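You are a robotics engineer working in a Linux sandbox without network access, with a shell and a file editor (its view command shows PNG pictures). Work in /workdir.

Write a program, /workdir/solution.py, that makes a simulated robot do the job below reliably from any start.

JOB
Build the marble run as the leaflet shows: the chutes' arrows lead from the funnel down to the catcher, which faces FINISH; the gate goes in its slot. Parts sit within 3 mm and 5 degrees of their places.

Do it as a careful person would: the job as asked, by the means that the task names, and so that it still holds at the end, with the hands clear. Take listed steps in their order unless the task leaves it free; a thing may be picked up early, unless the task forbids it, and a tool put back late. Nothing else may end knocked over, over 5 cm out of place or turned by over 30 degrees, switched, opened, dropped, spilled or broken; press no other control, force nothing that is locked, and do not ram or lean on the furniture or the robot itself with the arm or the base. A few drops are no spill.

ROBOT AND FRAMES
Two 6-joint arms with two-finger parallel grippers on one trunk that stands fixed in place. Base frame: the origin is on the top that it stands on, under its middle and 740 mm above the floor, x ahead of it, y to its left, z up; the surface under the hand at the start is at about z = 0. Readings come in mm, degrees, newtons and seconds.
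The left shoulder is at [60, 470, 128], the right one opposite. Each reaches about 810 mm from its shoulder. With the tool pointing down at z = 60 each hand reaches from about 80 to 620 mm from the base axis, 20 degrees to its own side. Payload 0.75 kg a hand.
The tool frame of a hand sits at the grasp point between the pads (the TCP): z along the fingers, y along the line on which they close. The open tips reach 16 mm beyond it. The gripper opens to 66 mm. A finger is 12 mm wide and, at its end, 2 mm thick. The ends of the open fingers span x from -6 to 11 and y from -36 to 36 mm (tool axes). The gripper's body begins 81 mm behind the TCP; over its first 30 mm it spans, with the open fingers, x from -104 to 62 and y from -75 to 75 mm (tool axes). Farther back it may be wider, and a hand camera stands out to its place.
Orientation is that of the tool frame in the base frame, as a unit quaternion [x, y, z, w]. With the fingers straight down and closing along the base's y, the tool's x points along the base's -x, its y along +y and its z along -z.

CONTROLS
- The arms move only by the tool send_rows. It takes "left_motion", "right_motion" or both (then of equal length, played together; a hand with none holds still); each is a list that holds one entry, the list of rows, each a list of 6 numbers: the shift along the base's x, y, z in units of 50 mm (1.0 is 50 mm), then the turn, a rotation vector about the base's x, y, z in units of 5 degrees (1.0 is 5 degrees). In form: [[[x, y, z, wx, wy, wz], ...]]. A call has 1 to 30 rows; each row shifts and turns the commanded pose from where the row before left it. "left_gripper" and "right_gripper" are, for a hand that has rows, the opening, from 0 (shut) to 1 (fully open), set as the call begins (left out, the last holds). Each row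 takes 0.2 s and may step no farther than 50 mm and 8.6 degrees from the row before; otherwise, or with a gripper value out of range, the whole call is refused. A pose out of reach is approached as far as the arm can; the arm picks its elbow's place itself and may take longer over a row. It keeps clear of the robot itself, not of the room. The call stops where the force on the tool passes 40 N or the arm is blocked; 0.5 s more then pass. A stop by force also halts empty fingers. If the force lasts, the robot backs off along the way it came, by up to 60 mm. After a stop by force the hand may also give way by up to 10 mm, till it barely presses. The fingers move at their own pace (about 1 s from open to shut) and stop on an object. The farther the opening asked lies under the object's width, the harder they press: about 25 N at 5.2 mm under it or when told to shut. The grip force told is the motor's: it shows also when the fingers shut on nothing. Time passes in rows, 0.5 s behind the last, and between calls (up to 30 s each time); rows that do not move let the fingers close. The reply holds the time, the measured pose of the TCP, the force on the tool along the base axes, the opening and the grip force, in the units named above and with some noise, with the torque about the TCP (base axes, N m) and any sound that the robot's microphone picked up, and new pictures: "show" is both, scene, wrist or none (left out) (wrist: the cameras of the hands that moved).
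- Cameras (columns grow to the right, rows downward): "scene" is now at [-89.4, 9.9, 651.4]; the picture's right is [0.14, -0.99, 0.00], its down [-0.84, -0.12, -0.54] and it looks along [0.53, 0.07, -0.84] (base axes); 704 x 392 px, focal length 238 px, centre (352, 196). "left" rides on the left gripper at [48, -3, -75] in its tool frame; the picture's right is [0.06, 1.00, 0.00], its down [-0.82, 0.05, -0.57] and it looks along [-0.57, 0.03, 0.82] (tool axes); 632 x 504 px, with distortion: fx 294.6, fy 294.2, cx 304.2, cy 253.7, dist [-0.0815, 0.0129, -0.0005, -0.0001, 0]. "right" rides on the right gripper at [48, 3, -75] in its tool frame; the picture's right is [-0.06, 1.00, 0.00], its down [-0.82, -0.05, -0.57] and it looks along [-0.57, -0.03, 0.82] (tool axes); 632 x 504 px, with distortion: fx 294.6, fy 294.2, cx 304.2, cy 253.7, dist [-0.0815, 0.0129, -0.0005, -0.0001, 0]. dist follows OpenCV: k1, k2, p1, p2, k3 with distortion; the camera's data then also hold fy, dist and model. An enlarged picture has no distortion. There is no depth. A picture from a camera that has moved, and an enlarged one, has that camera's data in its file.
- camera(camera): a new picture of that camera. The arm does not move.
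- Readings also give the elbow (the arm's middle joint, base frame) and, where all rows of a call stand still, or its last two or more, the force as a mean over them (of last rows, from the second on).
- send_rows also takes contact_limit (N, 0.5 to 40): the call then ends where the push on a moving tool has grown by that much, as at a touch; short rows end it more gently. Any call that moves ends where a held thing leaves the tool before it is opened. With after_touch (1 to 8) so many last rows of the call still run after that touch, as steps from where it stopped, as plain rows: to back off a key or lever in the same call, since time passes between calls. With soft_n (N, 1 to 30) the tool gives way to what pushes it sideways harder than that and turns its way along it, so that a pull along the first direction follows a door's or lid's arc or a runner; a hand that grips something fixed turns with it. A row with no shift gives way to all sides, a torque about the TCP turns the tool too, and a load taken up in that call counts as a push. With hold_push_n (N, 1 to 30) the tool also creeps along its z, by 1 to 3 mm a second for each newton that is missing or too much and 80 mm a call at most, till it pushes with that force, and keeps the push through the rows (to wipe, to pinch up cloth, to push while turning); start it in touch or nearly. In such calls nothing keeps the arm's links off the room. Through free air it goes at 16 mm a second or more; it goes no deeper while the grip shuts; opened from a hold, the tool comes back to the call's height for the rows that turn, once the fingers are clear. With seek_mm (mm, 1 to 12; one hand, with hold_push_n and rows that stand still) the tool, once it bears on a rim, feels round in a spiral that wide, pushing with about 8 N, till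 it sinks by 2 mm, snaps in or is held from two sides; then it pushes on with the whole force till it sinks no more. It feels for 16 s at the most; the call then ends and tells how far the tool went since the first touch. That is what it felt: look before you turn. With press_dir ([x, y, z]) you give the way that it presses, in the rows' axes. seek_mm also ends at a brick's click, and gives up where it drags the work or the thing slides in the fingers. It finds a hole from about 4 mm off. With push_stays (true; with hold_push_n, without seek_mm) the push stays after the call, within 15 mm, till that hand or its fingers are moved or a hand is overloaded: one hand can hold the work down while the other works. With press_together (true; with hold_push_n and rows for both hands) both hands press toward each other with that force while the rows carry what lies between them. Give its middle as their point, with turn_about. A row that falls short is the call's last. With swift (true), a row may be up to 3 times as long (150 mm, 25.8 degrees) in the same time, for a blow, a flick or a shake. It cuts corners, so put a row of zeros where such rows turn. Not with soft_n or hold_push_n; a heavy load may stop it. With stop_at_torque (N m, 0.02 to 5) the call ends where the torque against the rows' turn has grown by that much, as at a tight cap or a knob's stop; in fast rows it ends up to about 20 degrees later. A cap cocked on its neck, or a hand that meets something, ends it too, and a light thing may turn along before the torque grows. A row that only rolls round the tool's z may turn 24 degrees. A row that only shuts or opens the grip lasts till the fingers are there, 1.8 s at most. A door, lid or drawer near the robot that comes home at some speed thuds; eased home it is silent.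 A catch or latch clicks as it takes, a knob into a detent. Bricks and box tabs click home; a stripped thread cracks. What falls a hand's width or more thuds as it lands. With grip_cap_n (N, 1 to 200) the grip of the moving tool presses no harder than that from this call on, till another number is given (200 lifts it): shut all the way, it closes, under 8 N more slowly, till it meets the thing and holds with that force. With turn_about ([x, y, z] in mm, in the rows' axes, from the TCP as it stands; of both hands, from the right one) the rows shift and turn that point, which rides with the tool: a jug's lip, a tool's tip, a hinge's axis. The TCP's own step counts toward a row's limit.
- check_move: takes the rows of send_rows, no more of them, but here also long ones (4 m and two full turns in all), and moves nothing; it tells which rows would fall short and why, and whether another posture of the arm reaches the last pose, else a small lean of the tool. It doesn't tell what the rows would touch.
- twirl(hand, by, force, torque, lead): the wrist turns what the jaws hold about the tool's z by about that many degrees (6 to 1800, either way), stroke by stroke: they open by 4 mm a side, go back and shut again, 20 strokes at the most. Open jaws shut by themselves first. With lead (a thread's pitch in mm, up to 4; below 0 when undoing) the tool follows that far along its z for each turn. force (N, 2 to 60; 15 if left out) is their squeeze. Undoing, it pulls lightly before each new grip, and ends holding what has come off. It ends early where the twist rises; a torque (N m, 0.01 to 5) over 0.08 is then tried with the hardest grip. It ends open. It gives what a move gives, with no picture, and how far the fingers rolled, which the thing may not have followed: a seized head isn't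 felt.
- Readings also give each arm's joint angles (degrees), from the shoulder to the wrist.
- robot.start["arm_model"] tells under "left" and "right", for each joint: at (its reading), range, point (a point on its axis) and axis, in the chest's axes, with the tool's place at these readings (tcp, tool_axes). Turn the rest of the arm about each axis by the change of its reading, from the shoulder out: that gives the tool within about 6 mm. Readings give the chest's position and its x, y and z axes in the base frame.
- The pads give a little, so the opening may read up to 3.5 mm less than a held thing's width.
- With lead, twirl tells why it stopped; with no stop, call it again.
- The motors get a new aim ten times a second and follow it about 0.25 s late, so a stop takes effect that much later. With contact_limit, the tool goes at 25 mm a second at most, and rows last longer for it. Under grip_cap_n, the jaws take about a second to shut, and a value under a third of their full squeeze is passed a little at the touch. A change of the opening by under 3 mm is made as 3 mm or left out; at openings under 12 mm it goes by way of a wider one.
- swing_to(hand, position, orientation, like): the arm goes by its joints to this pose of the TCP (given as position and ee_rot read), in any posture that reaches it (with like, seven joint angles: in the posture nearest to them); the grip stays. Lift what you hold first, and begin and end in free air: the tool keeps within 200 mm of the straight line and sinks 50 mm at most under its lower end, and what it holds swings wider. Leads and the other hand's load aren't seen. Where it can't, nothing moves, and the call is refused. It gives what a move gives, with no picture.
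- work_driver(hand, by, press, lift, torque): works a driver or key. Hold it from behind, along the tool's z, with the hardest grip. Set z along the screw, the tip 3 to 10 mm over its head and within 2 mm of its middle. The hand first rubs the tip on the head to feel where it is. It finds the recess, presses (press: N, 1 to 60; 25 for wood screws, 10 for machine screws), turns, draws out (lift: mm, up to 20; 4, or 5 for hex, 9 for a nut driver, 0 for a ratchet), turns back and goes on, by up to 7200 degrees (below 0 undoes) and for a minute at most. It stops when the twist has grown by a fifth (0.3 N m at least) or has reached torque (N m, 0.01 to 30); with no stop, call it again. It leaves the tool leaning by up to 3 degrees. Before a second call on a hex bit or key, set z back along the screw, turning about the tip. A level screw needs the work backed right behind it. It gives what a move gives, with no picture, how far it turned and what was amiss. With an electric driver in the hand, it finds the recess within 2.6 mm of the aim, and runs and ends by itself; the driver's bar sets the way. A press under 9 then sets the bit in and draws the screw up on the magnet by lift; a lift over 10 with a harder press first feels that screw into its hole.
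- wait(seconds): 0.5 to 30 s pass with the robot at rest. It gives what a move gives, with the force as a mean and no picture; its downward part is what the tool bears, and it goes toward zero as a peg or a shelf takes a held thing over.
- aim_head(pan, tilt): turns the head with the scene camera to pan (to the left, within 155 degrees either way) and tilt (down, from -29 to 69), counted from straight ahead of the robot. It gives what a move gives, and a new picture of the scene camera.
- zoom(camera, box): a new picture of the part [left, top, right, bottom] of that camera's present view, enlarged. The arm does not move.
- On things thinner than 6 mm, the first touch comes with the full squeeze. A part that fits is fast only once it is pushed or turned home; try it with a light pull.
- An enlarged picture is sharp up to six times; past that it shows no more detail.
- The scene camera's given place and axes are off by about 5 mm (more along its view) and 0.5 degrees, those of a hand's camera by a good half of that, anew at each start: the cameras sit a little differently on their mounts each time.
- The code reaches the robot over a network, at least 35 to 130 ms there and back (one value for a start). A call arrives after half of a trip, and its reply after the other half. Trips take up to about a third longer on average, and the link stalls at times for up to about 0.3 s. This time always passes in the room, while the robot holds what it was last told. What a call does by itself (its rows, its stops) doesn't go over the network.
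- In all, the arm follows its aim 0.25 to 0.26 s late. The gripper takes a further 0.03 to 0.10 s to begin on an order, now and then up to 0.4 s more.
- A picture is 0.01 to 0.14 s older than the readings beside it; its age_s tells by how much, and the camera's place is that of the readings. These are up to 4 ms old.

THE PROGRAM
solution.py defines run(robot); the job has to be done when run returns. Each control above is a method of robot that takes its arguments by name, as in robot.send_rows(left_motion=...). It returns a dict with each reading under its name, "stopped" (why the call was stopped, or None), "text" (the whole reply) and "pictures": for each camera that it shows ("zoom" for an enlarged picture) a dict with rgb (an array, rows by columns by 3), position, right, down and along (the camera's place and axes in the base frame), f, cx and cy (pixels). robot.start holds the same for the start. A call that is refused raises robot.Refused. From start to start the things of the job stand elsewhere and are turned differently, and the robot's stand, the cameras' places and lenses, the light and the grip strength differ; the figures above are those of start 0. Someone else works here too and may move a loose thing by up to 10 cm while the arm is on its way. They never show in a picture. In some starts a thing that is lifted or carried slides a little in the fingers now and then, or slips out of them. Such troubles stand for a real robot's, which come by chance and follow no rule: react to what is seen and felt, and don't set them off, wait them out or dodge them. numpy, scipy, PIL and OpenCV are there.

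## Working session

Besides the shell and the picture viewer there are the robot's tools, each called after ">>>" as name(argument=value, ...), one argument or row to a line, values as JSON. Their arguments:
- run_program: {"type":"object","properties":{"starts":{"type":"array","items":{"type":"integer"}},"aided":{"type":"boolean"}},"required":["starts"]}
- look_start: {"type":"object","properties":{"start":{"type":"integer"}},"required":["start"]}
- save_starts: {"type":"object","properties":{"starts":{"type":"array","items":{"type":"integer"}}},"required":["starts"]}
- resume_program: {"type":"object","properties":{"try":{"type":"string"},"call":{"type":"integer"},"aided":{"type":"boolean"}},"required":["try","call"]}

Start 0 reads:
clock: 0.0
left_position: [356.0, 220.5, 217.2]
left_ee_rot: [0.0, 1.0, 0.004, -0.004]
left_contact_force: [-0.6, 0.0, 0.2]
left_wrist_torque: [-0.02, -0.01, 0.0]
left_finger_gap: 66.0
left_grip_force: 0.1
left_joint angles: [40.2, 5.8, 0.0, 84.8, 0.0, 90.1, 40.1]
left_elbow: [128.0, 412.0, 419.9]
right_position: [345.6, -78.0, 216.3]
right_ee_rot: [0.0, 1.0, -0.005, -0.003]
right_contact_force: [-0.3, -0.2, 0.1]
right_wrist_torque: [0.01, 0.03, -0.01]
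right_finger_gap: 66.0
right_grip_force: 0.0
right_joint angles: [53.9, 27.6, 0.0, 52.8, 0.0, 100.3, 53.8]
right_elbow: [173.0, -314.9, 366.0]
chest position: [0.1, -0.1, 127.9]
chest axes: [[1.0, 0.0, 0.0], [0.0, 1.0, 0.0], [0.0, 0.0, 1.0]]
head pan, tilt: [8.0, 57.6]
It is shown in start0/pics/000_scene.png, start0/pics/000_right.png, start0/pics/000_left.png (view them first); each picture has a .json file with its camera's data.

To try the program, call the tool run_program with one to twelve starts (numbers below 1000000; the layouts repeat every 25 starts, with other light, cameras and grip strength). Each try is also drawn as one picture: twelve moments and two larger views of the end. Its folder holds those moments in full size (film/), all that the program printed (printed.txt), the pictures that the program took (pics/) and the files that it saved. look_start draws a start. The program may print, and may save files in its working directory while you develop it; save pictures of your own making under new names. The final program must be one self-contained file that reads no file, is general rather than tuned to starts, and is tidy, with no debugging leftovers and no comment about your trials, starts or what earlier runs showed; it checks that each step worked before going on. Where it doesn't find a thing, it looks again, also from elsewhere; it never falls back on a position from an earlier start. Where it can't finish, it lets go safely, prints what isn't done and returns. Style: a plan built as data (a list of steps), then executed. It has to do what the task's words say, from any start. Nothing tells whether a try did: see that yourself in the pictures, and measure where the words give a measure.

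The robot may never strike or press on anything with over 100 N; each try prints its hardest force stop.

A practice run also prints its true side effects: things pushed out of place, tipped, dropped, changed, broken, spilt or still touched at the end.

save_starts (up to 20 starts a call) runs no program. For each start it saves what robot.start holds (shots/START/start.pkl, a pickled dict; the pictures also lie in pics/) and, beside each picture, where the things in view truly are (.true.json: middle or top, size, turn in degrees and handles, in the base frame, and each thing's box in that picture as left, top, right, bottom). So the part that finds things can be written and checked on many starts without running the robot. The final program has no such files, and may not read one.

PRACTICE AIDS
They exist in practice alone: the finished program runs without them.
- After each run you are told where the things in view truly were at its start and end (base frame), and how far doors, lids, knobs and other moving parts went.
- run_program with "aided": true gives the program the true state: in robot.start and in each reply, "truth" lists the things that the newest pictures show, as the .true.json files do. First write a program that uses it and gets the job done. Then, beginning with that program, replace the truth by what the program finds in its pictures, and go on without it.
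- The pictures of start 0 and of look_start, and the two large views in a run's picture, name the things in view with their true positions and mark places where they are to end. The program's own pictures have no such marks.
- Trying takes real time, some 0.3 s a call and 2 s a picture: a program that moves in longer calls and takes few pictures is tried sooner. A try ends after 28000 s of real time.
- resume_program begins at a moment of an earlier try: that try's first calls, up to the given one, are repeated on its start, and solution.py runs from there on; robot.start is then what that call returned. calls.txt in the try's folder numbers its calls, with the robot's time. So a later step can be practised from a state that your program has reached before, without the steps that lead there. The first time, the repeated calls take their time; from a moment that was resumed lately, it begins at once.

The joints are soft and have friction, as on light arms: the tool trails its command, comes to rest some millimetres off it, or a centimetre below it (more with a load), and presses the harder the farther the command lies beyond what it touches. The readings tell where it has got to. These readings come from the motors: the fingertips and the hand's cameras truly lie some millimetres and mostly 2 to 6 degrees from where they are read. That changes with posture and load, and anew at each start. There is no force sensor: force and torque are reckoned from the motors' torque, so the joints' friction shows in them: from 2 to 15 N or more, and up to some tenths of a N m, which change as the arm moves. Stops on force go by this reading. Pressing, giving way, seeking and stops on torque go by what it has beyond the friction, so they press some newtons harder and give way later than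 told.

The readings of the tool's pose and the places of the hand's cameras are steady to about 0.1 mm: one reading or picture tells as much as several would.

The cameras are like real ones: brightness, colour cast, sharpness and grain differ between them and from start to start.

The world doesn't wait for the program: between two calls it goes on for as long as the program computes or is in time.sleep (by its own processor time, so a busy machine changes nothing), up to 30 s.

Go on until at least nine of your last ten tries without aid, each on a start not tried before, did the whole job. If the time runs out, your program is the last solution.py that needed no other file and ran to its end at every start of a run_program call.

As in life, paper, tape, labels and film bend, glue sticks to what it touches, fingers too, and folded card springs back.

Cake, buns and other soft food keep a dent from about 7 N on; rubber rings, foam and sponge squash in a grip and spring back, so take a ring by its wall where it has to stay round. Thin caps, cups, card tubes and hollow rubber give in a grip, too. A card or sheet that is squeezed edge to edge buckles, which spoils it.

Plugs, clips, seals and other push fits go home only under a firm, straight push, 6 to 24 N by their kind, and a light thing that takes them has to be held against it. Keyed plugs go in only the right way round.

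```bash
cd /workdir; ls -laR . | head -50; cat start0/pics/*.json; nproc; free -g; python3 -c "import cv2, scipy, numpy; print(cv2.__version__, scipy.__version__, numpy.__version__)"; python3 --version; pip list 2>/dev/null
```

```text
.:
total 16
drwxr-xr-x  4 agent agent 4096 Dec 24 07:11 .
drwxr-xr-x 22 root  root  4096 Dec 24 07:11 ..
drwxr-xr-x  2 agent agent 4096 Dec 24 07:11 pics
drwxr-xr-x  3 agent agent 4096 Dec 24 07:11 start0

./pics:
total 8
drwxr-xr-x 2 agent agent 4096 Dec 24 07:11 .
drwxr-xr-x 4 agent agent 4096 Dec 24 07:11 ..

./start0:
total 12
drwxr-xr-x 3 agent agent 4096 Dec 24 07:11 .
drwxr-xr-x 4 agent agent 4096 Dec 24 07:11 ..
drwxr-xr-x 2 agent agent 4096 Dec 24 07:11 pics

./start0/pics:
total 1228
drwxr-xr-x 2 agent agent   4096 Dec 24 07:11 .
drwxr-xr-x 3 agent agent   4096 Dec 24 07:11 ..
-rw-r--r-- 1 agent agent    275 Jan  1  1970 000_left.json
-rw-r--r-- 1 agent agent 444209 Jan  1  1970 000_left.png
-rw-r--r-- 1 agent agent    274 Jan  1  1970 000_right.json
-rw-r--r-- 1 agent agent 393025 Jan  1  1970 000_right.png
-rw-r--r-- 1 agent agent    193 Jan  1  1970 000_scene.json
-rw-r--r-- 1 agent agent 394146 Jan  1  1970 000_scene.png
{"position": [308.6, 216.8, 293.8], "right": [-0.0608, 0.9981, 0.0085], "down": [0.8214, 0.0452, 0.5686], "along": [0.5671, 0.0416, -0.8226], "f": 294.6, "cx": 304.2, "cy": 253.7, "fy": 294.2, "dist": [-0.0815, 0.0129, -0.0005, -0.0001, 0], "model": "radial", "age_s": 0.041}{"position": [298.1, -74.8, 291.1], "right": [0.0577, 0.9983, -0.0112], "down": [0.821, -0.041, 0.5696], "along": [0.5681, -0.042, -0.8219], "f": 294.6, "cx": 304.2, "cy": 253.7, "fy": 294.2, "dist": [-0.0815, 0.0129, -0.0005, -0.0001, 0], "model": "radial", "age_s": 0.043}{"position": [-89.4, 9.9, 651.4], "right": [0.1389, -0.9903, 0.0],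 "down": [-0.8361, -0.1173, -0.5358], "along": [0.5306, 0.0744, -0.8443], "f": 237.8, "cx": 352.0, "cy": 196.0, "age_s": 0.022}2
               total        used        free      shared  buff/cache   available
Mem:               3           0           3           0           0           3
Swap:              0           0           0
4.12.0 1.16.1 2.3.5
Python 3.13.15
```

View /workdir/start0/pics/000_scene.png

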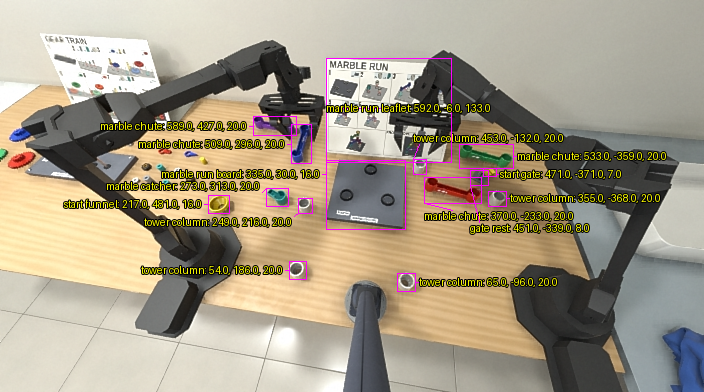

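View /workdir/start0/pics/000_right.png

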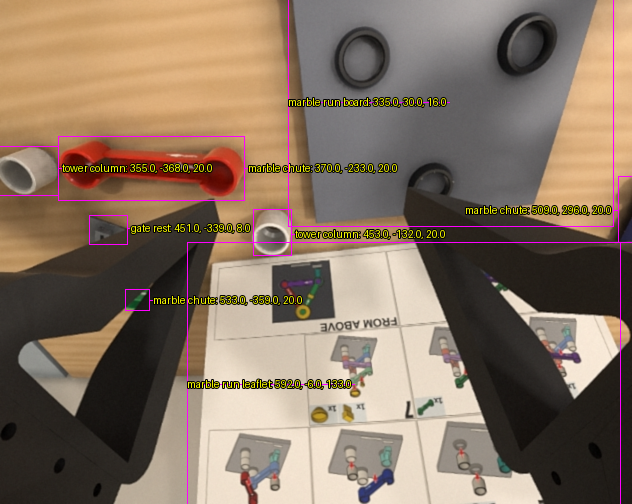

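View /workdir/start0/pics/000_left.png

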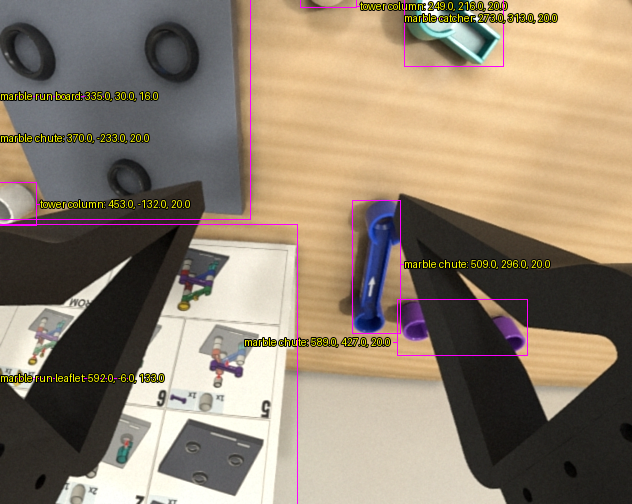

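>>> save_starts(
  starts=[0,1,2,3,4,5,6,7,8,9,10,11,12,13,14,15,16,17,18,19],
)

```text
shots/0: start.pkl, pics/000_scene.true.json, pics/000_right.true.json, pics/000_left.true.json
shots/1: start.pkl, pics/000_scene.true.json, pics/000_right.true.json, pics/000_left.true.json
shots/2: start.pkl, pics/000_scene.true.json, pics/000_right.true.json, pics/000_left.true.json
shots/3: start.pkl, pics/000_scene.true.json, pics/000_right.true.json, pics/000_left.true.json
shots/4: start.pkl, pics/000_scene.true.json, pics/000_right.true.json, pics/000_left.true.json
shots/5: start.pkl, pics/000_scene.true.json, pics/000_right.true.json, pics/000_left.true.json
shots/6: start.pkl, pics/000_scene.true.json, pics/000_right.true.json, pics/000_left.true.json
shots/7: start.pkl, pics/000_scene.true.json, pics/000_right.true.json, pics/000_left.true.json
shots/8: start.pkl, pics/000_scene.true.json, pics/000_right.true.json, pics/000_left.true.json
shots/9: start.pkl, pics/000_scene.true.json, pics/000_right.true.json, pics/000_left.true.json
shots/10: start.pkl, pics/000_scene.true.json, pics/000_right.true.json, pics/000_left.true.json
shots/11: start.pkl, pics/000_scene.true.json, pics/000_right.true.json, pics/000_left.true.json
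shots/12: start.pkl, pics/000_scene.true.json, pics/000_right.true.json, pics/000_left.true.json
shots/13: start.pkl, pics/000_scene.true.json, pics/000_right.true.json, pics/000_left.true.json
shots/14: start.pkl, pics/000_scene.true.json, pics/000_right.true.json, pics/000_left.true.json
shots/15: start.pkl, pics/000_scene.true.json, pics/000_right.true.json, pics/000_left.true.json
shots/16: start.pkl, pics/000_scene.true.json, pics/000_right.true.json, pics/000_left.true.json
shots/17: start.pkl, pics/000_scene.true.json, pics/000_right.true.json, pics/000_left.true.json
shots/18: start.pkl, pics/000_scene.true.json, pics/000_right.true.json, pics/000_left.true.json
shots/19: start.pkl, pics/000_scene.true.json, pics/000_right.true.json, pics/000_left.true.json
```

>>> look_start(
  start=1,
)

```text
clock: 0.0
left_position: [290.1, -2.5, 215.0]
left_ee_rot: [0.001, 1.0, 0.008, -0.003]
left_contact_force: [-1.1, 1.2, -1.3]
left_wrist_torque: [-0.04, -0.03, 0.02]
left_finger_gap: 65.9
left_grip_force: 0.0
left_joint angles: [64.1, 43.6, 0.0, 24.9, 0.0, 112.5, 63.9]
left_elbow: [169.1, 245.1, 304.1]
right_position: [353.0, -409.9, 302.4]
right_ee_rot: [0.0, 1.0, -0.002, -0.003]
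right_contact_force: [-0.5, 0.0, 0.3]
right_wrist_torque: [0.0, 0.03, -0.02]
right_finger_gap: 65.9
right_grip_force: 0.1
right_joint angles: [11.7, -9.6, 0.0, 86.4, -0.1, 103.7, 11.6]
right_elbow: [68.1, -468.0, 434.0]
chest position: [-0.1, -0.1, 128.1]
chest axes: [[1.0, 0.0, 0.0], [0.0, 1.0, 0.0], [0.0, 0.0, 1.0]]
head pan, tilt: [-10.0, 51.6]
pictures: runs/002_start1/pics/000_scene.png, runs/002_start1/pics/000_right.png, runs/002_start1/pics/000_left.png
```

```bash
cd /workdir; ls -R shots/0 runs; cat shots/0/pics/000_scene.true.json; python3 -c "
import pickle
d=pickle.load(open('shots/0/start.pkl','rb'))
for k,v in d.items():
    if k=='pictures':
        for c,p in v.items(): print(c,{a:(b if a!='rgb' else b.shape) for a,b in p.items()})
    else: print(k,':',v)
"
```

```text
runs:
002_start1

runs/002_start1:
pics

runs/002_start1/pics:
000_left.json
000_left.png
000_right.json
000_right.png
000_scene.json
000_scene.png

shots/0:
pics
start.pkl

shots/0/pics:
000_left.json
000_left.png
000_left.true.json
000_right.json
000_right.png
000_right.true.json
000_scene.json
000_scene.png
000_scene.true.json
{"time_s": 0.0, "things": [{"name": "tower column", "centre": [65.0, -96.0, 20.0], "size": [38.0, 38.0, 40.0], "yaw": -37.0, "tilt": 0, "foot_top_z": [0.0, 40.0], "box": [397, 273, 415, 291]}, {"name": "tower column", "centre": [355.0, -368.0, 20.0], "size": [38.0, 38.0, 40.0], "yaw": -68.0, "tilt": 0, "foot_top_z": [0.0, 40.0], "box": [488, 191, 506, 206]}, {"name": "tower column", "centre": [453.0, -132.0, 20.0], "size": [38.0, 38.0, 40.0], "yaw": 96.0, "tilt": 0, "foot_top_z": [0.0, 40.0], "box": [413, 159, 426, 174]}, {"name": "tower column", "centre": [249.0, 216.0, 20.0], "size": [38.0, 38.0, 40.0], "yaw": 168.0, "tilt": 0, "foot_top_z": [0.0, 40.0], "box":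 [298, 198, 312, 213]}, {"name": "tower column", "centre": [54.0, 186.0, 20.0], "size": [38.0, 38.0, 40.0], "yaw": -160.0, "tilt": 0, "foot_top_z": [0.0, 40.0], "box": [289, 261, 306, 279]}, {"name": "marble chute", "centre": [509.0, 296.0, 20.0], "size": [168.0, 38.0, 40.0], "yaw": -178.0, "tilt": 0, "foot_top_z": [0.0, 40.0], "box": [291, 124, 311, 163]}, {"name": "marble chute", "centre": [370.0, -233.0, 20.0], "size": [168.0, 38.0, 40.0], "yaw": -101.0, "tilt": 0, "foot_top_z": [0.0, 40.0], "box": [424, 177, 481, 203]}, {"name": "marble chute", "centre": [589.0, 427.0, 20.0], "size": [168.0, 38.0, 40.0], "yaw": 83.0, "tilt": 0, "foot_top_z": [0.0, 40.0], "box": [253, 116, 296, 135]}, {"name": "marble chute", "centre": [533.0, -359.0, 20.0], "size": [168.0, 38.0, 40.0], "yaw": -102.0, "tilt": 0, "foot_top_z": [0.0, 40.0], "box": [459, 144, 513, 168]}, {"name": "marble catcher", "centre": [273.0, 313.0, 20.0], "size": [72.0, 38.0, 40.0], "yaw": 65.0, "tilt": 0, "foot_top_z": [0.0, 40.0], "box": [266, 188, 288, 206]}, {"name": "start funnel", "centre": [217.0, 481.0, 16.0], "size": [57.0, 57.0, 32.0], "yaw": -163.0, "tilt": 0, "foot_top_z": [0.0, 32.0], "box": [208, 195, 229, 213]}, {"name": "start gate", "centre": [471.0, -371.0, 7.0], "size": [14.0, 21.0, 33.0], "yaw": 110.0, "tilt": 90, "foot_top_z": [0.0, 14.0], "box": [483, 168, 496, 176]}, {"name": "marble run board", "centre": [335.0, 30.0, 16.0], "size": [230.0, 230.0, 31.0], "yaw": -90.0, "tilt": 0, "foot_top_z": [0.0, 31.0], "box": [326, 160, 405, 229]}, {"name": "marble run leaflet", "centre": [592.0, -6.0, 133.0], "size": [420.0, 193.0, 265.0], "yaw": -89.0, "tilt": 0, "foot_top_z": [0.0, 265.0], "box": [326, 58, 451, 162]}, {"name": "gate rest", "centre": [451.0, -339.0, 8.0], "size": [44.0, 44.0, 15.0], "yaw":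 -120.0, "tilt": 0, "foot_top_z": [0.0, 15.0], "box": [470, 170, 488, 185]}]}stopped : None
text : clock: 0.0
left_position: [356.0, 220.5, 217.2]
left_ee_rot: [0.0, 1.0, 0.004, -0.004]
left_contact_force: [-0.6, 0.0, 0.2]
left_wrist_torque: [-0.02, -0.01, 0.0]
left_finger_gap: 66.0
left_grip_force: 0.1
left_joint angles: [40.2, 5.8, 0.0, 84.8, 0.0, 90.1, 40.1]
left_elbow: [128.0, 412.0, 419.9]
right_position: [345.6, -78.0, 216.3]
right_ee_rot: [0.0, 1.0, -0.005, -0.003]
right_contact_force: [-0.3, -0.2, 0.1]
right_wrist_torque: [0.01, 0.03, -0.01]
right_finger_gap: 66.0
right_grip_force: 0.0
right_joint angles: [53.9, 27.6, 0.0, 52.8, 0.0, 100.3, 53.8]
right_elbow: [173.0, -314.9, 366.0]
chest position: [0.1, -0.1, 127.9]
chest axes: [[1.0, 0.0, 0.0], [0.0, 1.0, 0.0], [0.0, 0.0, 1.0]]
head pan, tilt: [8.0, 57.6]
clock : 0.0
left_position : [356.0, 220.5, 217.2]
left_ee_rot : [0.0, 1.0, 0.004, -0.004]
left_contact_force : [-0.6, 0.0, 0.2]
left_wrist_torque : [-0.02, -0.01, 0.0]
left_finger_gap : 66.0
left_grip_force : 0.1
left_joint angles : [40.2, 5.8, 0.0, 84.8, 0.0, 90.1, 40.1]
left_elbow : [128.0, 412.0, 419.9]
right_position : [345.6, -78.0, 216.3]
right_ee_rot : [0.0, 1.0, -0.005, -0.003]
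right_contact_force : [-0.3, -0.2, 0.1]
right_wrist_torque : [0.01, 0.03, -0.01]
right_finger_gap : 66.0
right_grip_force : 0.0
right_joint angles : [53.9, 27.6, 0.0, 52.8, 0.0, 100.3, 53.8]
right_elbow : [173.0, -314.9, 366.0]
chest position : [0.1, -0.1, 127.9]
chest axes : [[1.0, 0.0, 0.0], [0.0, 1.0, 0.0], [0.0, 0.0, 1.0]]
head pan, tilt : [8.0, 57.6]
scene {'position': array([-89.4,   9.9, 651.4]), 'right': array([ 0.1389, -0.9903,  0.    ]), 'down': array([-0.8361, -0.1173, -0.5358]), 'along': array([ 0.5306,  0.0744, -0.8443]), 'f': 237.8, 'cx': 352.0, 'cy': 196.0, 'age_s': 0.022, 'rgb': (392, 704, 3)}
right {'position': array([298.1, -74.8, 291.1]), 'right': array([ 0.0577,  0.9983, -0.0112]), 'down': array([ 0.821 , -0.041 ,  0.5696]), 'along': array([ 0.5681, -0.042 , -0.8219]), 'f': 294.6, 'cx': 304.2, 'cy': 253.7, 'fy': 294.2, 'dist': array([-0.0815,  0.0129, -0.0005, -0.0001,  0.    ]), 'model': 'radial', 'age_s': 0.043, 'rgb': (504, 632, 3)}
left {'position': array([308.6, 216.8, 293.8]), 'right': array([-0.0608,  0.9981,  0.0085]), 'down': array([0.8214, 0.0452, 0.5686]), 'along': array([ 0.5671,  0.0416, -0.8226]), 'f': 294.6, 'cx': 304.2, 'cy': 253.7, 'fy': 294.2, 'dist': array([-0.0815,  0.0129, -0.0005, -0.0001,  0.    ]), 'model': 'radial', 'age_s': 0.041, 'rgb': (504, 632, 3)}
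arm_model : {'left': {'at': [40.15, 5.8, 0.0, 84.82, 0.0, 90.11, 40.09], 'range': [[-175.0, 175.0], [-104.0, 70.0], [0.0, 0.0], [2.0, 178.0], [-175.0, 175.0], [-105.0, 126.0], [-175.0, 175.0]], 'point': [[60.0, 470.0, -48.0], [60.0, 470.0, 0.0], [60.0, 470.0, 0.0], [128.5, 412.2, 292.5], [281.3, 283.3, 290.3], [357.7, 218.8, 289.3], [356.7, 219.7, 184.5]], 'axis': [[0.0, 0.0, -1.0], [0.6448, 0.7643, 0.0], [0.0, 0.0, 0.0], [0.6448, 0.7643, 0.0], [-0.7643, 0.6448, 0.0108], [0.6448, 0.7643, 0.0001], [0.0096, -0.0082, 0.9999]], 'slides': [False, False, False, False, False, False, False], 'tcp': [355.9, 220.5, 89.5], 'tool_axes': [[-1.0, 0.0002, 0.0088], [0.0002, 1.0, 0.0082], [-0.0088, 0.0082, -0.9999]]}, 'right': {'at': [53.91, 27.63, 0.0, 52.82, 0.02, 100.32, 53.83], 'range': [[-175.0, 175.0], [-104.0, 70.0], [0.0, 0.0], [2.0, 178.0], [-175.0, 175.0], [-105.0, 126.0], [-175.0, 175.0]], 'point': [[60.0, -470.0, -48.0], [60.0, -470.0, 0.0], [60.0, -470.0, 0.0], [173.0, -314.9, 238.2], [289.2, -155.5, 271.4], [347.3, -75.8, 288.0], [346.4, -77.0, 183.2]], 'axis': [[0.0, 0.0, 1.0], [-0.8081, 0.589, 0.0], [0.0, 0.0, 0.0], [-0.8081, 0.589, 0.0], [0.5808, 0.7969, 0.1659], [-0.8082, 0.589, 0.0004], [-0.0082, -0.0106, -0.9999]], 'slides': [False, False, False, False, False, False, False], 'tcp': [345.7, -78.0, 88.2], 'tool_axes': [[-1.0, -0.0008, 0.0074], [-0.0008, 0.9999, -0.0106], [-0.0074, -0.0106, -0.9999]]}}
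```

View /workdir/runs/002_start1/pics/000_scene.png

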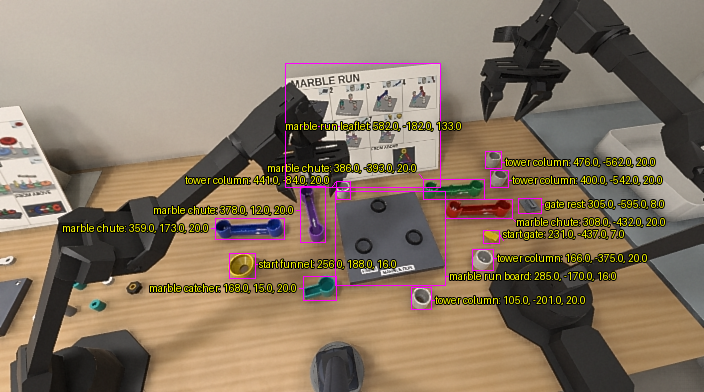

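>>> save_starts(
  starts=[20,21,22,23,24],
)

```text
shots/20: start.pkl, pics/000_scene.true.json, pics/000_right.true.json, pics/000_left.true.json
shots/21: start.pkl, pics/000_scene.true.json, pics/000_right.true.json, pics/000_left.true.json
shots/22: start.pkl, pics/000_scene.true.json, pics/000_right.true.json, pics/000_left.true.json
shots/23: start.pkl, pics/000_scene.true.json, pics/000_right.true.json, pics/000_left.true.json
shots/24: start.pkl, pics/000_scene.true.json, pics/000_right.true.json, pics/000_left.true.json
```

```bash
cd /workdir; cat > tab.py <<'E'
import json,glob,pickle
import numpy as np
for s in range(25):
    t=json.load(open(f'shots/{s}/pics/000_scene.true.json'))['things']
    d=pickle.load(open(f'shots/{s}/start.pkl','rb'))
    print('==',s,'L',d['left_position'],'R',d['right_position'],'head',d['head pan, tilt'],'cam',d['scene']['position'] if 'scene' in d else d['pictures']['scene']['position'], d['pictures']['scene']['f'], 'sh', d['arm_model']['left']['point'][1],d['chest position'])
    print('   '+' | '.join(f"{x['name'].split()[-1]} {int(x['centre'][0])},{int(x['centre'][1])},{int(x['centre'][2])} y{int(x['yaw'])}"+(f" t{x['tilt']}" if x['tilt'] else '') for x in t))
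E
python3 tab.py
python3 -c "
from PIL import Image
for k in range(0,25,6):
    im=Image.new('RGB',(704*2,392*3))
    for i in range(6):
        if k+i<25: im.paste(Image.open(f'shots/{k+i}/pics/000_scene.png'),((i%2)*704,(i//2)*392))
    im.save(f'pics/sheet{k}.png')
"
```

```text
== 0 L [356.0, 220.5, 217.2] R [345.6, -78.0, 216.3] head [8.0, 57.6] cam [-89.4   9.9 651.4] 237.8 sh [60.0, 470.0, 0.0] [0.1, -0.1, 127.9]
   column 65,-96,20 y-37 | column 355,-368,20 y-68 | column 453,-132,20 y96 | column 249,216,20 y168 | column 54,186,20 y-160 | chute 509,296,20 y-178 | chute 370,-233,20 y-101 | chute 589,427,20 y83 | chute 533,-359,20 y-102 | catcher 273,313,20 y65 | funnel 217,481,16 y-163 | gate 471,-371,7 y110 t90 | board 335,30,16 y-90 | leaflet 592,-6,133 y-89 | rest 451,-339,8 y-120
== 1 L [290.1, -2.5, 215.0] R [353.0, -409.9, 302.4] head [-10.0, 51.6] cam [-83.5 -13.6 659.3] 289.8 sh [60.0, 470.0, 0.0] [-0.1, -0.1, 128.1]
   column 166,-375,20 y64 | column 476,-562,20 y-34 | column 400,-542,20 y163 | column 441,-84,20 y-44 | column 105,-201,20 y-97 | chute 359,173,20 y81 | chute 308,-432,20 y81 | chute 378,12,20 y6 | chute 386,-393,20 y82 | catcher 168,15,20 y95 | funnel 256,188,16 y-159 | gate 231,-437,7 y-143 t90 | board 285,-170,16 y-90 | rest 305,-595,8 y-90 | leaflet 582,-182,133 y-90
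== 2 L [284.6, 211.5, 308.3] R [336.2, -110.9, 240.1] head [-2.3, 68.1] cam [-102.    -2.4  639.5] 310.9 sh [60.0, 470.0, 0.0] [0.0, 0.2, 127.8]
   column 229,-151,20 y-97 | column 144,-144,20 y151 | column 431,-320,20 y-82 | column 352,489,20 y8 | column 433,556,20 y-161 | chute 110,109,20 y165 | chute 259,-409,20 y-68 | chute 454,356,20 y-102 | chute 367,-208,20 y-24 | catcher 196,232,20 y-38 | funnel 246,367,16 y-7 | gate 295,-126,7 y25 t90 | board 335,30,16 y-90 | leaflet 622,30,133 y-87 | rest 355,-395,8 y-90
== 3 L [369.5, 196.6, 218.1] R [319.9, -151.5, 240.8] head [2.8, 62.9] cam [-95.1   3.1 645.1] 277.2 sh [60.0, 470.0, 0.0] [-0.1, -0.2, 128.0]
   column 320,-252,20 y-173 | column 390,-185,20 y85 | column 63,-324,20 y165 | column 351,411,20 y136 | column 239,413,20 y-88 | chute 230,164,20 y148 | chute 225,-312,20 y107 | chute 450,292,20 y27 | chute 417,-375,20 y-26 | catcher 261,304,20 y121 | funnel 145,281,16 y59 | gate 20,-207,7 y-167 t90 | board 235,-70,16 y-90 | leaflet 527,-45,133 y-89 | handle 285,525,13 y-90 | rest 255,-495,8 y-90
== 4 L [290.1, 13.2, 215.3] R [283.9, -212.2, 314.7] head [-0.6, 50.0] cam [-80.7  -0.8 661.5] 240.4 sh [60.0, 470.0, 0.0] [0.1, -0.3, 127.9]
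   column 419,-474,20 y-111 | column 277,-245,20 y168 | column 206,-332,20 y6 | column 242,394,20 y-43 | column 144,-11,20 y75 | chute 349,166,20 y-90 | chute 196,-477,20 y94 | chute 533,278,20 y53 | chute 401,-331,20 y76 | catcher 198,211,20 y-11 | funnel 405,370,16 y-77 | gate 638,-347,7 y91 t90 | board 335,-70,16 y-90 | leaflet 573,-64,133 y-91 | rest 355,-495,8 y-90
== 5 L [348.1, 65.1, 216.3] R [356.8, -307.5, 283.4] head [6.5, 62.1] cam [-94.5   7.4 646.1] 325.8 sh [60.0, 470.0, 0.0] [0.1, -0.1, 128.1]
   column 474,-233,20 y46 | column 214,-387,20 y26 | column 557,-497,20 y33 | column 250,99,20 y34 | column 140,343,20 y-119 | chute 342,231,20 y-87 | chute 338,-328,20 y122 | chute 525,193,20 y122 | chute 518,-401,20 y-24 | catcher 162,88,20 y169 | funnel 333,448,16 y7 | gate 168,-242,7 y167 t90 | board 335,-70,16 y-90 | rest 355,-495,8 y-90 | leaflet 631,-121,133 y-90
== 6 L [339.3, 102.1, 216.2] R [355.9, -220.6, 217.2] head [5.0, 59.3] cam [-91.1   6.1 649.3] 295.3 sh [60.0, 470.0, 0.0] [-0.1, 0.2, 128.1]
   column 364,-241,20 y40 | column 204,-187,20 y-75 | column 263,-449,20 y85 | column 292,-137,20 y-20 | column 96,191,20 y133 | chute 322,289,20 y179 | chute 149,-288,20 y24 | chute 381,438,20 y-96 | chute 404,-500,20 y-155 | catcher 235,459,20 y-119 | funnel 541,449,16 y78 | gate 503,-193,7 y178 t90 | board 335,30,16 y-90 | rest 355,-395,8 y-90 | leaflet 587,168,133 y-86
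== 7 L [395.6, 469.7, 204.1] R [395.7, -470.6, 204.2] head [-27.3, 62.3] cam [-101.7  -30.1  645.9] 311.9 sh [60.0, 470.0, 0.0] [-0.0, -0.0, 127.9]
   column 188,-333,20 y131 | column 124,-583,20 y-169 | column 344,-523,20 y-14 | column 543,107,20 y-78 | column 429,228,20 y-168 | chute 179,189,20 y-122 | chute 377,-377,20 y161 | chute 356,119,20 y-153 | chute 487,-541,20 y70 | catcher 106,-41,20 y-42 | funnel 437,5,16 y31 | gate 247,-422,7 y-27 t90 | handle 385,425,13 y-90 | pointer 415,493,5 y-90 | spacer 335,500,6 y-90 | nut 305,435,7 y-90
== 8 L [377.3, 180.6, 216.7] R [329.8, -127.9, 237.0] head [7.0, 60.6] cam [-92.8   8.1 647.8] 306.0 sh [60.0, 470.0, 0.0] [0.2, 0.0, 128.0]
   column 518,-271,20 y142 | column 276,-247,20 y173 | column 519,-362,20 y-169 | column 159,74,20 y-95 | column 438,492,20 y-162 | chute 401,185,20 y178 | chute 274,-172,20 y5 | chute 524,329,20 y92 | chute 417,-228,20 y83 | catcher 413,346,20 y67 | funnel 267,324,16 y171 | gate 148,-296,7 y-69 t90 | board 335,30,16 y-90 | leaflet 624,14,133 y-88 | rest 355,-395,8 y-90
== 9 L [317.6, 157.2, 246.3] R [325.7, -139.3, 253.3] head [-1.1, 62.8] cam [-95.1  -1.3 645.2] 308.6 sh [60.0, 470.0, 0.0] [0.0, -0.0, 128.0]
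   column 259,-210,20 y50 | column 450,-422,20 y59 | column 340,-537,20 y89 | column 307,228,20 y-107 | column 124,67,20 y-55 | chute 257,375,20 y4 | chute 78,-283,20 y-132 | chute 416,305,20 y-88 | chute 440,-225,20 y62 | catcher 192,270,20 y70 | funnel 470,516,16 y-74 | gate 289,-140,7 y-171 t90 | board 335,30,16 y-90 | rest 355,-395,8 y-90 | leaflet 629,30,133 y-90
== 10 L [318.2, 271.5, 246.2] R [346.1, -76.2, 215.6] head [3.0, 58.5] cam [-89.8   3.6 650.3] 286.4 sh [60.0, 470.0, 0.0] [-0.1, 0.1, 128.1]
   column 284,-152,20 y-28 | column 494,-387,20 y114 | column 305,-233,20 y84 | column 361,433,20 y34 | column 224,427,20 y-155 | chute 139,198,20 y-84 | chute 414,-216,20 y83 | chute 275,296,20 y-108 | chute 244,-334,20 y177 | catcher 568,402,20 y-55 | funnel 399,512,16 y21 | gate 78,-104,7 y112 t90 | board 335,30,16 y-90 | leaflet 582,40,133 y-92 | rest 355,-395,8 y-90 | handle 385,625,13 y-90
== 11 L [341.8, 95.4, 245.6] R [365.7, -202.8, 218.0] head [-2.1, 60.0] cam [-91.6  -2.5 648.5] 282.5 sh [60.0, 470.0, 0.0] [0.1, 0.0, 128.1]
   column 395,-220,20 y3 | column 208,-285,20 y-59 | column 500,-489,20 y-39 | column 197,103,20 y157 | column 260,121,20 y-11 | chute 145,291,20 y4 | chute 244,-467,20 y-76 | chute 444,184,20 y30 | chute 407,-354,20 y-59 | catcher 242,403,20 y147 | funnel 361,365,16 y-149 | gate 301,-280,7 y-171 t90 | board 335,-70,16 y-90 | leaflet 601,-115,133 y-95 | rest 355,-495,8 y-90
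== 12 L [327.9, 135.9, 217.2] R [265.9, -115.7, 218.0] head [-3.2, 59.6] cam [-91.3  -3.9 649. ] 244.4 sh [60.0, 470.0, 0.0] [-0.1, 0.1, 128.0]
   column 247,-378,20 y146 | column 107,-123,20 y-125 | column 332,-230,20 y80 | column 127,325,20 y161 | column 334,169,20 y104 | chute 316,92,20 y179 | chute 343,-359,20 y-96 | chute 540,200,20 y-5 | chute 437,-319,20 y88 | catcher 327,419,20 y17 | funnel 295,250,16 y-101 | gate 593,-441,7 y-71 t90 | board 335,-70,16 y-90 | leaflet 616,-81,133 y-93 | rest 355,-495,8 y-90
== 13 L [325.6, 140.2, 216.7] R [395.9, -470.7, 211.7] head [-4.0, 66.5] cam [-99.9  -4.2 641.2] 249.6 sh [60.0, 470.0, 0.0] [0.1, 0.1, 128.1]
   column 87,-183,20 y-88 | column -41,-388,20 y157 | column 88,-258,20 y-126 | column 371,233,20 y-140 | column -89,160,20 y108 | chute 118,220,20 y-113 | chute 187,-296,20 y94 | chute 280,205,20 y-88 | chute 340,-377,20 y-31 | catcher 136,349,20 y-174 | funnel 310,444,16 y-31 | gate 261,-225,7 y-15 t90 | leaflet 454,-74,133 y-82 | rest 205,-445,8 y-90 | board 185,-20,16 y-90
== 14 L [324.1, 407.1, 261.8] R [395.6, -470.2, 204.4] head [3.9, 65.9] cam [-99.1   4.2 641.9] 303.6 sh [60.0, 470.0, 0.0] [-0.0, -0.0, 128.0]
   column 296,-256,20 y81 | column 455,-200,20 y14 | column 208,-126,20 y-79 | column 259,451,20 y-94 | column 413,287,20 y-76 | chute 183,257,20 y167 | chute 71,-273,20 y113 | chute 401,398,20 y149 | chute 387,-142,20 y98 | catcher 235,564,20 y-159 | funnel 402,541,16 y103 | gate 379,-375,7 y31 t90 | rest 305,-345,8 y-90 | handle 335,675,13 y-90 | nut 255,685,7 y-90 | board 285,80,16 y-90
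== 15 L [373.5, 468.2, 315.8] R [395.6, -469.6, 204.3] head [-7.9, 56.3] cam [-88.  -10.  653.1] 251.6 sh [60.0, 470.0, 0.0] [-0.1, -0.0, 128.0]
   column 133,33,20 y171 | column 425,-524,20 y-75 | column 209,-287,20 y-117 | column 230,430,20 y48 | column 272,161,20 y128 | chute 386,259,20 y14 | chute 222,-203,20 y178 | chute 540,422,20 y-42 | chute 434,-250,20 y84 | catcher 151,288,20 y-129 | funnel 406,145,16 y-174 | gate 276,-272,7 y-173 t90 | rest 355,-445,8 y-90 | handle 385,575,13 y-90 | nut 305,585,7 y-90 | pointer 415,643,5 y-90
== 16 L [341.0, 97.6, 216.5] R [287.7, -206.7, 314.8] head [5.0, 50.2] cam [-81.3   6.8 661.1] 250.9 sh [60.0, 470.0, 0.0] [0.1, 0.0, 128.0]
   column 174,-377,20 y-138 | column 355,-381,20 y113 | column 398,-277,20 y4 | column 352,287,20 y77 | column 375,187,20 y97 | chute 274,165,20 y59 | chute 262,-357,20 y97 | chute 475,311,20 y-95 | chute 406,-553,20 y77 | catcher 111,256,20 y-78 | funnel 233,328,16 y-153 | gate 166,-307,7 y-121 t90 | board 285,-70,16 y-90 | leaflet 567,-80,133 y-94 | rest 305,-495,8 y-90
== 17 L [378.2, 180.3, 216.3] R [279.1, -78.9, 255.8] head [3.3, 56.4] cam [-87.6   4.1 652.9] 270.2 sh [60.0, 470.0, 0.0] [-0.1, 0.2, 128.1]
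   column 122,-217,20 y-179 | column 243,-313,20 y118 | column 510,-470,20 y-43 | column 540,398,20 y-176 | column 135,303,20 y89 | chute 339,217,20 y-88 | chute 342,-296,20 y60 | chute 424,267,20 y-80 | chute 471,-338,20 y-90 | catcher 269,355,20 y-85 | funnel 207,238,16 y84 | gate 385,-171,7 y120 t90 | board 335,-20,16 y-90 | leaflet 628,-36,133 y-91 | rest 355,-445,8 y-90 | handle 385,575,13 y-90
== 18 L [308.3, 175.0, 253.2] R [344.8, -79.3, 215.5] head [-6.5, 51.7] cam [-82.9  -8.8 659.1] 317.1 sh [60.0, 470.0, 0.0] [-0.0, -0.0, 127.9]
   column 485,2,20 y-94 | column 134,-286,20 y-83 | column 490,-57,20 y87 | column 155,197,20 y-76 | column 381,220,20 y82 | chute 248,301,20 y-87 | chute 533,-293,20 y-74 | chute 456,319,20 y79 | chute 377,-200,20 y125 | catcher 347,423,20 y-79 | funnel 477,473,16 y-91 | gate 256,-413,7 y-60 t90 | board 335,30,16 y-90 | leaflet 632,34,133 y-90 | rest 355,-395,8 y-90
== 19 L [311.7, 279.2, 298.8] R [346.4, -72.6, 216.8] head [-0.4, 53.4] cam [-8.420e+01 -6.000e-01  6.568e+02] 258.9 sh [60.0, 470.0, 0.0] [0.1, -0.1, 128.0]
   column 87,-138,20 y96 | column 116,-244,20 y121 | column 420,-362,20 y167 | column 365,485,20 y99 | column 245,208,20 y-27 | chute 306,359,20 y-32 | chute 312,-273,20 y114 | chute 436,308,20 y-86 | chute 425,-197,20 y-96 | catcher 363,238,20 y-66 | funnel 140,117,16 y51 | gate 495,-120,7 y54 t90 | board 335,30,16 y-90 | leaflet 629,30,133 y-90 | rest 355,-395,8 y-90
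== 20 L [360.1, 213.6, 217.4] R [275.5, -89.6, 262.8] head [-3.8, 63.6] cam [-96.2  -4.3 644.3] 300.7 sh [60.0, 470.0, 0.0] [-0.1, -0.1, 127.9]
   column 316,-234,20 y-74 | column 109,-311,20 y-147 | column 182,-216,20 y-53 | column 516,225,20 y82 | column 66,198,20 y21 | chute 181,290,20 y-19 | chute 4,-151,20 y-102 | chute 364,349,20 y-71 | chute 442,-422,20 y-146 | catcher 220,384,20 y-7 | funnel 252,167,16 y-6 | gate 235,-386,7 y71 t90 | board 285,-20,16 y-90 | leaflet 555,-64,133 y-92 | handle 335,575,13 y-90 | nut 255,585,7 y-90
== 21 L [278.5, 80.9, 274.1] R [325.5, -263.5, 251.5] head [-3.6, 59.0] cam [-90.5  -4.4 649.7] 306.3 sh [60.0, 470.0, 0.0] [-0.1, 0.2, 128.0]
   column 280,-226,20 y-171 | column 448,-236,20 y-63 | column 85,-337,20 y128 | column 200,140,20 y82 | column 130,-40,20 y-143 | chute 329,178,20 y-110 | chute 360,-289,20 y99 | chute 548,233,20 y150 | chute 498,-379,20 y36 | catcher 110,205,20 y170 | funnel 227,345,16 y100 | gate 181,-234,7 y-111 t90 | board 335,-70,16 y-90 | rest 355,-495,8 y-90 | leaflet 629,-70,133 y-90
== 22 L [339.3, 101.4, 216.2] R [319.8, -152.4, 270.4] head [-2.1, 60.7] cam [-92.4  -2.6 647.7] 293.2 sh [60.0, 470.0, 0.0] [-0.0, 0.0, 128.1]
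   column 107,-162,20 y-81 | column 334,-450,20 y119 | column 478,-370,20 y118 | column 220,196,20 y134 | column 194,60,20 y-101 | chute 406,342,20 y176 | chute 404,-349,20 y85 | chute 361,226,20 y-11 | chute 201,-329,20 y7 | catcher 210,314,20 y3 | funnel 386,130,16 y-47 | gate 222,-442,7 y33 t90 | board 335,-120,16 y-90 | leaflet 629,-120,133 y-90 | handle 385,475,13 y-90 | nut 305,485,7 y-90
== 23 L [340.6, 98.7, 248.8] R [320.3, -151.2, 260.5] head [0.3, 60.7] cam [-9.240e+01  3.000e-01  6.476e+02] 318.9 sh [60.0, 470.0, 0.0] [0.0, -0.0, 127.9]
   column 169,-79,20 y-154 | column 270,-452,20 y-128 | column 266,-138,20 y-24 | column 485,176,20 y89 | column 475,355,20 y-2 | chute 260,325,20 y164 | chute 411,-229,20 y85 | chute 403,252,20 y-85 | chute 569,-370,20 y-13 | catcher 115,55,20 y-178 | funnel 263,467,16 y37 | gate 229,-300,7 y8 t90 | board 335,30,16 y-90 | leaflet 629,30,133 y-90 | rest 355,-395,8 y-90
== 24 L [376.1, 277.8, 242.2] R [346.8, -71.4, 216.1] head [16.8, 57.3] cam [-91.5  20.6 651.9] 244.1 sh [60.0, 470.0, 0.0] [-0.1, -0.0, 127.9]
   column 102,-22,20 y-117 | column 133,-334,20 y-103 | column 126,-138,20 y-135 | column 482,203,20 y-108 | column 343,434,20 y165 | chute 356,264,20 y99 | chute 344,-245,20 y113 | chute 255,563,20 y172 | chute 563,-391,20 y-119 | catcher 237,284,20 y-13 | funnel 47,266,16 y-81 | gate 425,-278,7 y88 t90 | board 335,30,16 y-90 | leaflet 629,30,133 y-90 | rest 355,-395,8 y-90 | handle 385,625,13 y-90
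```

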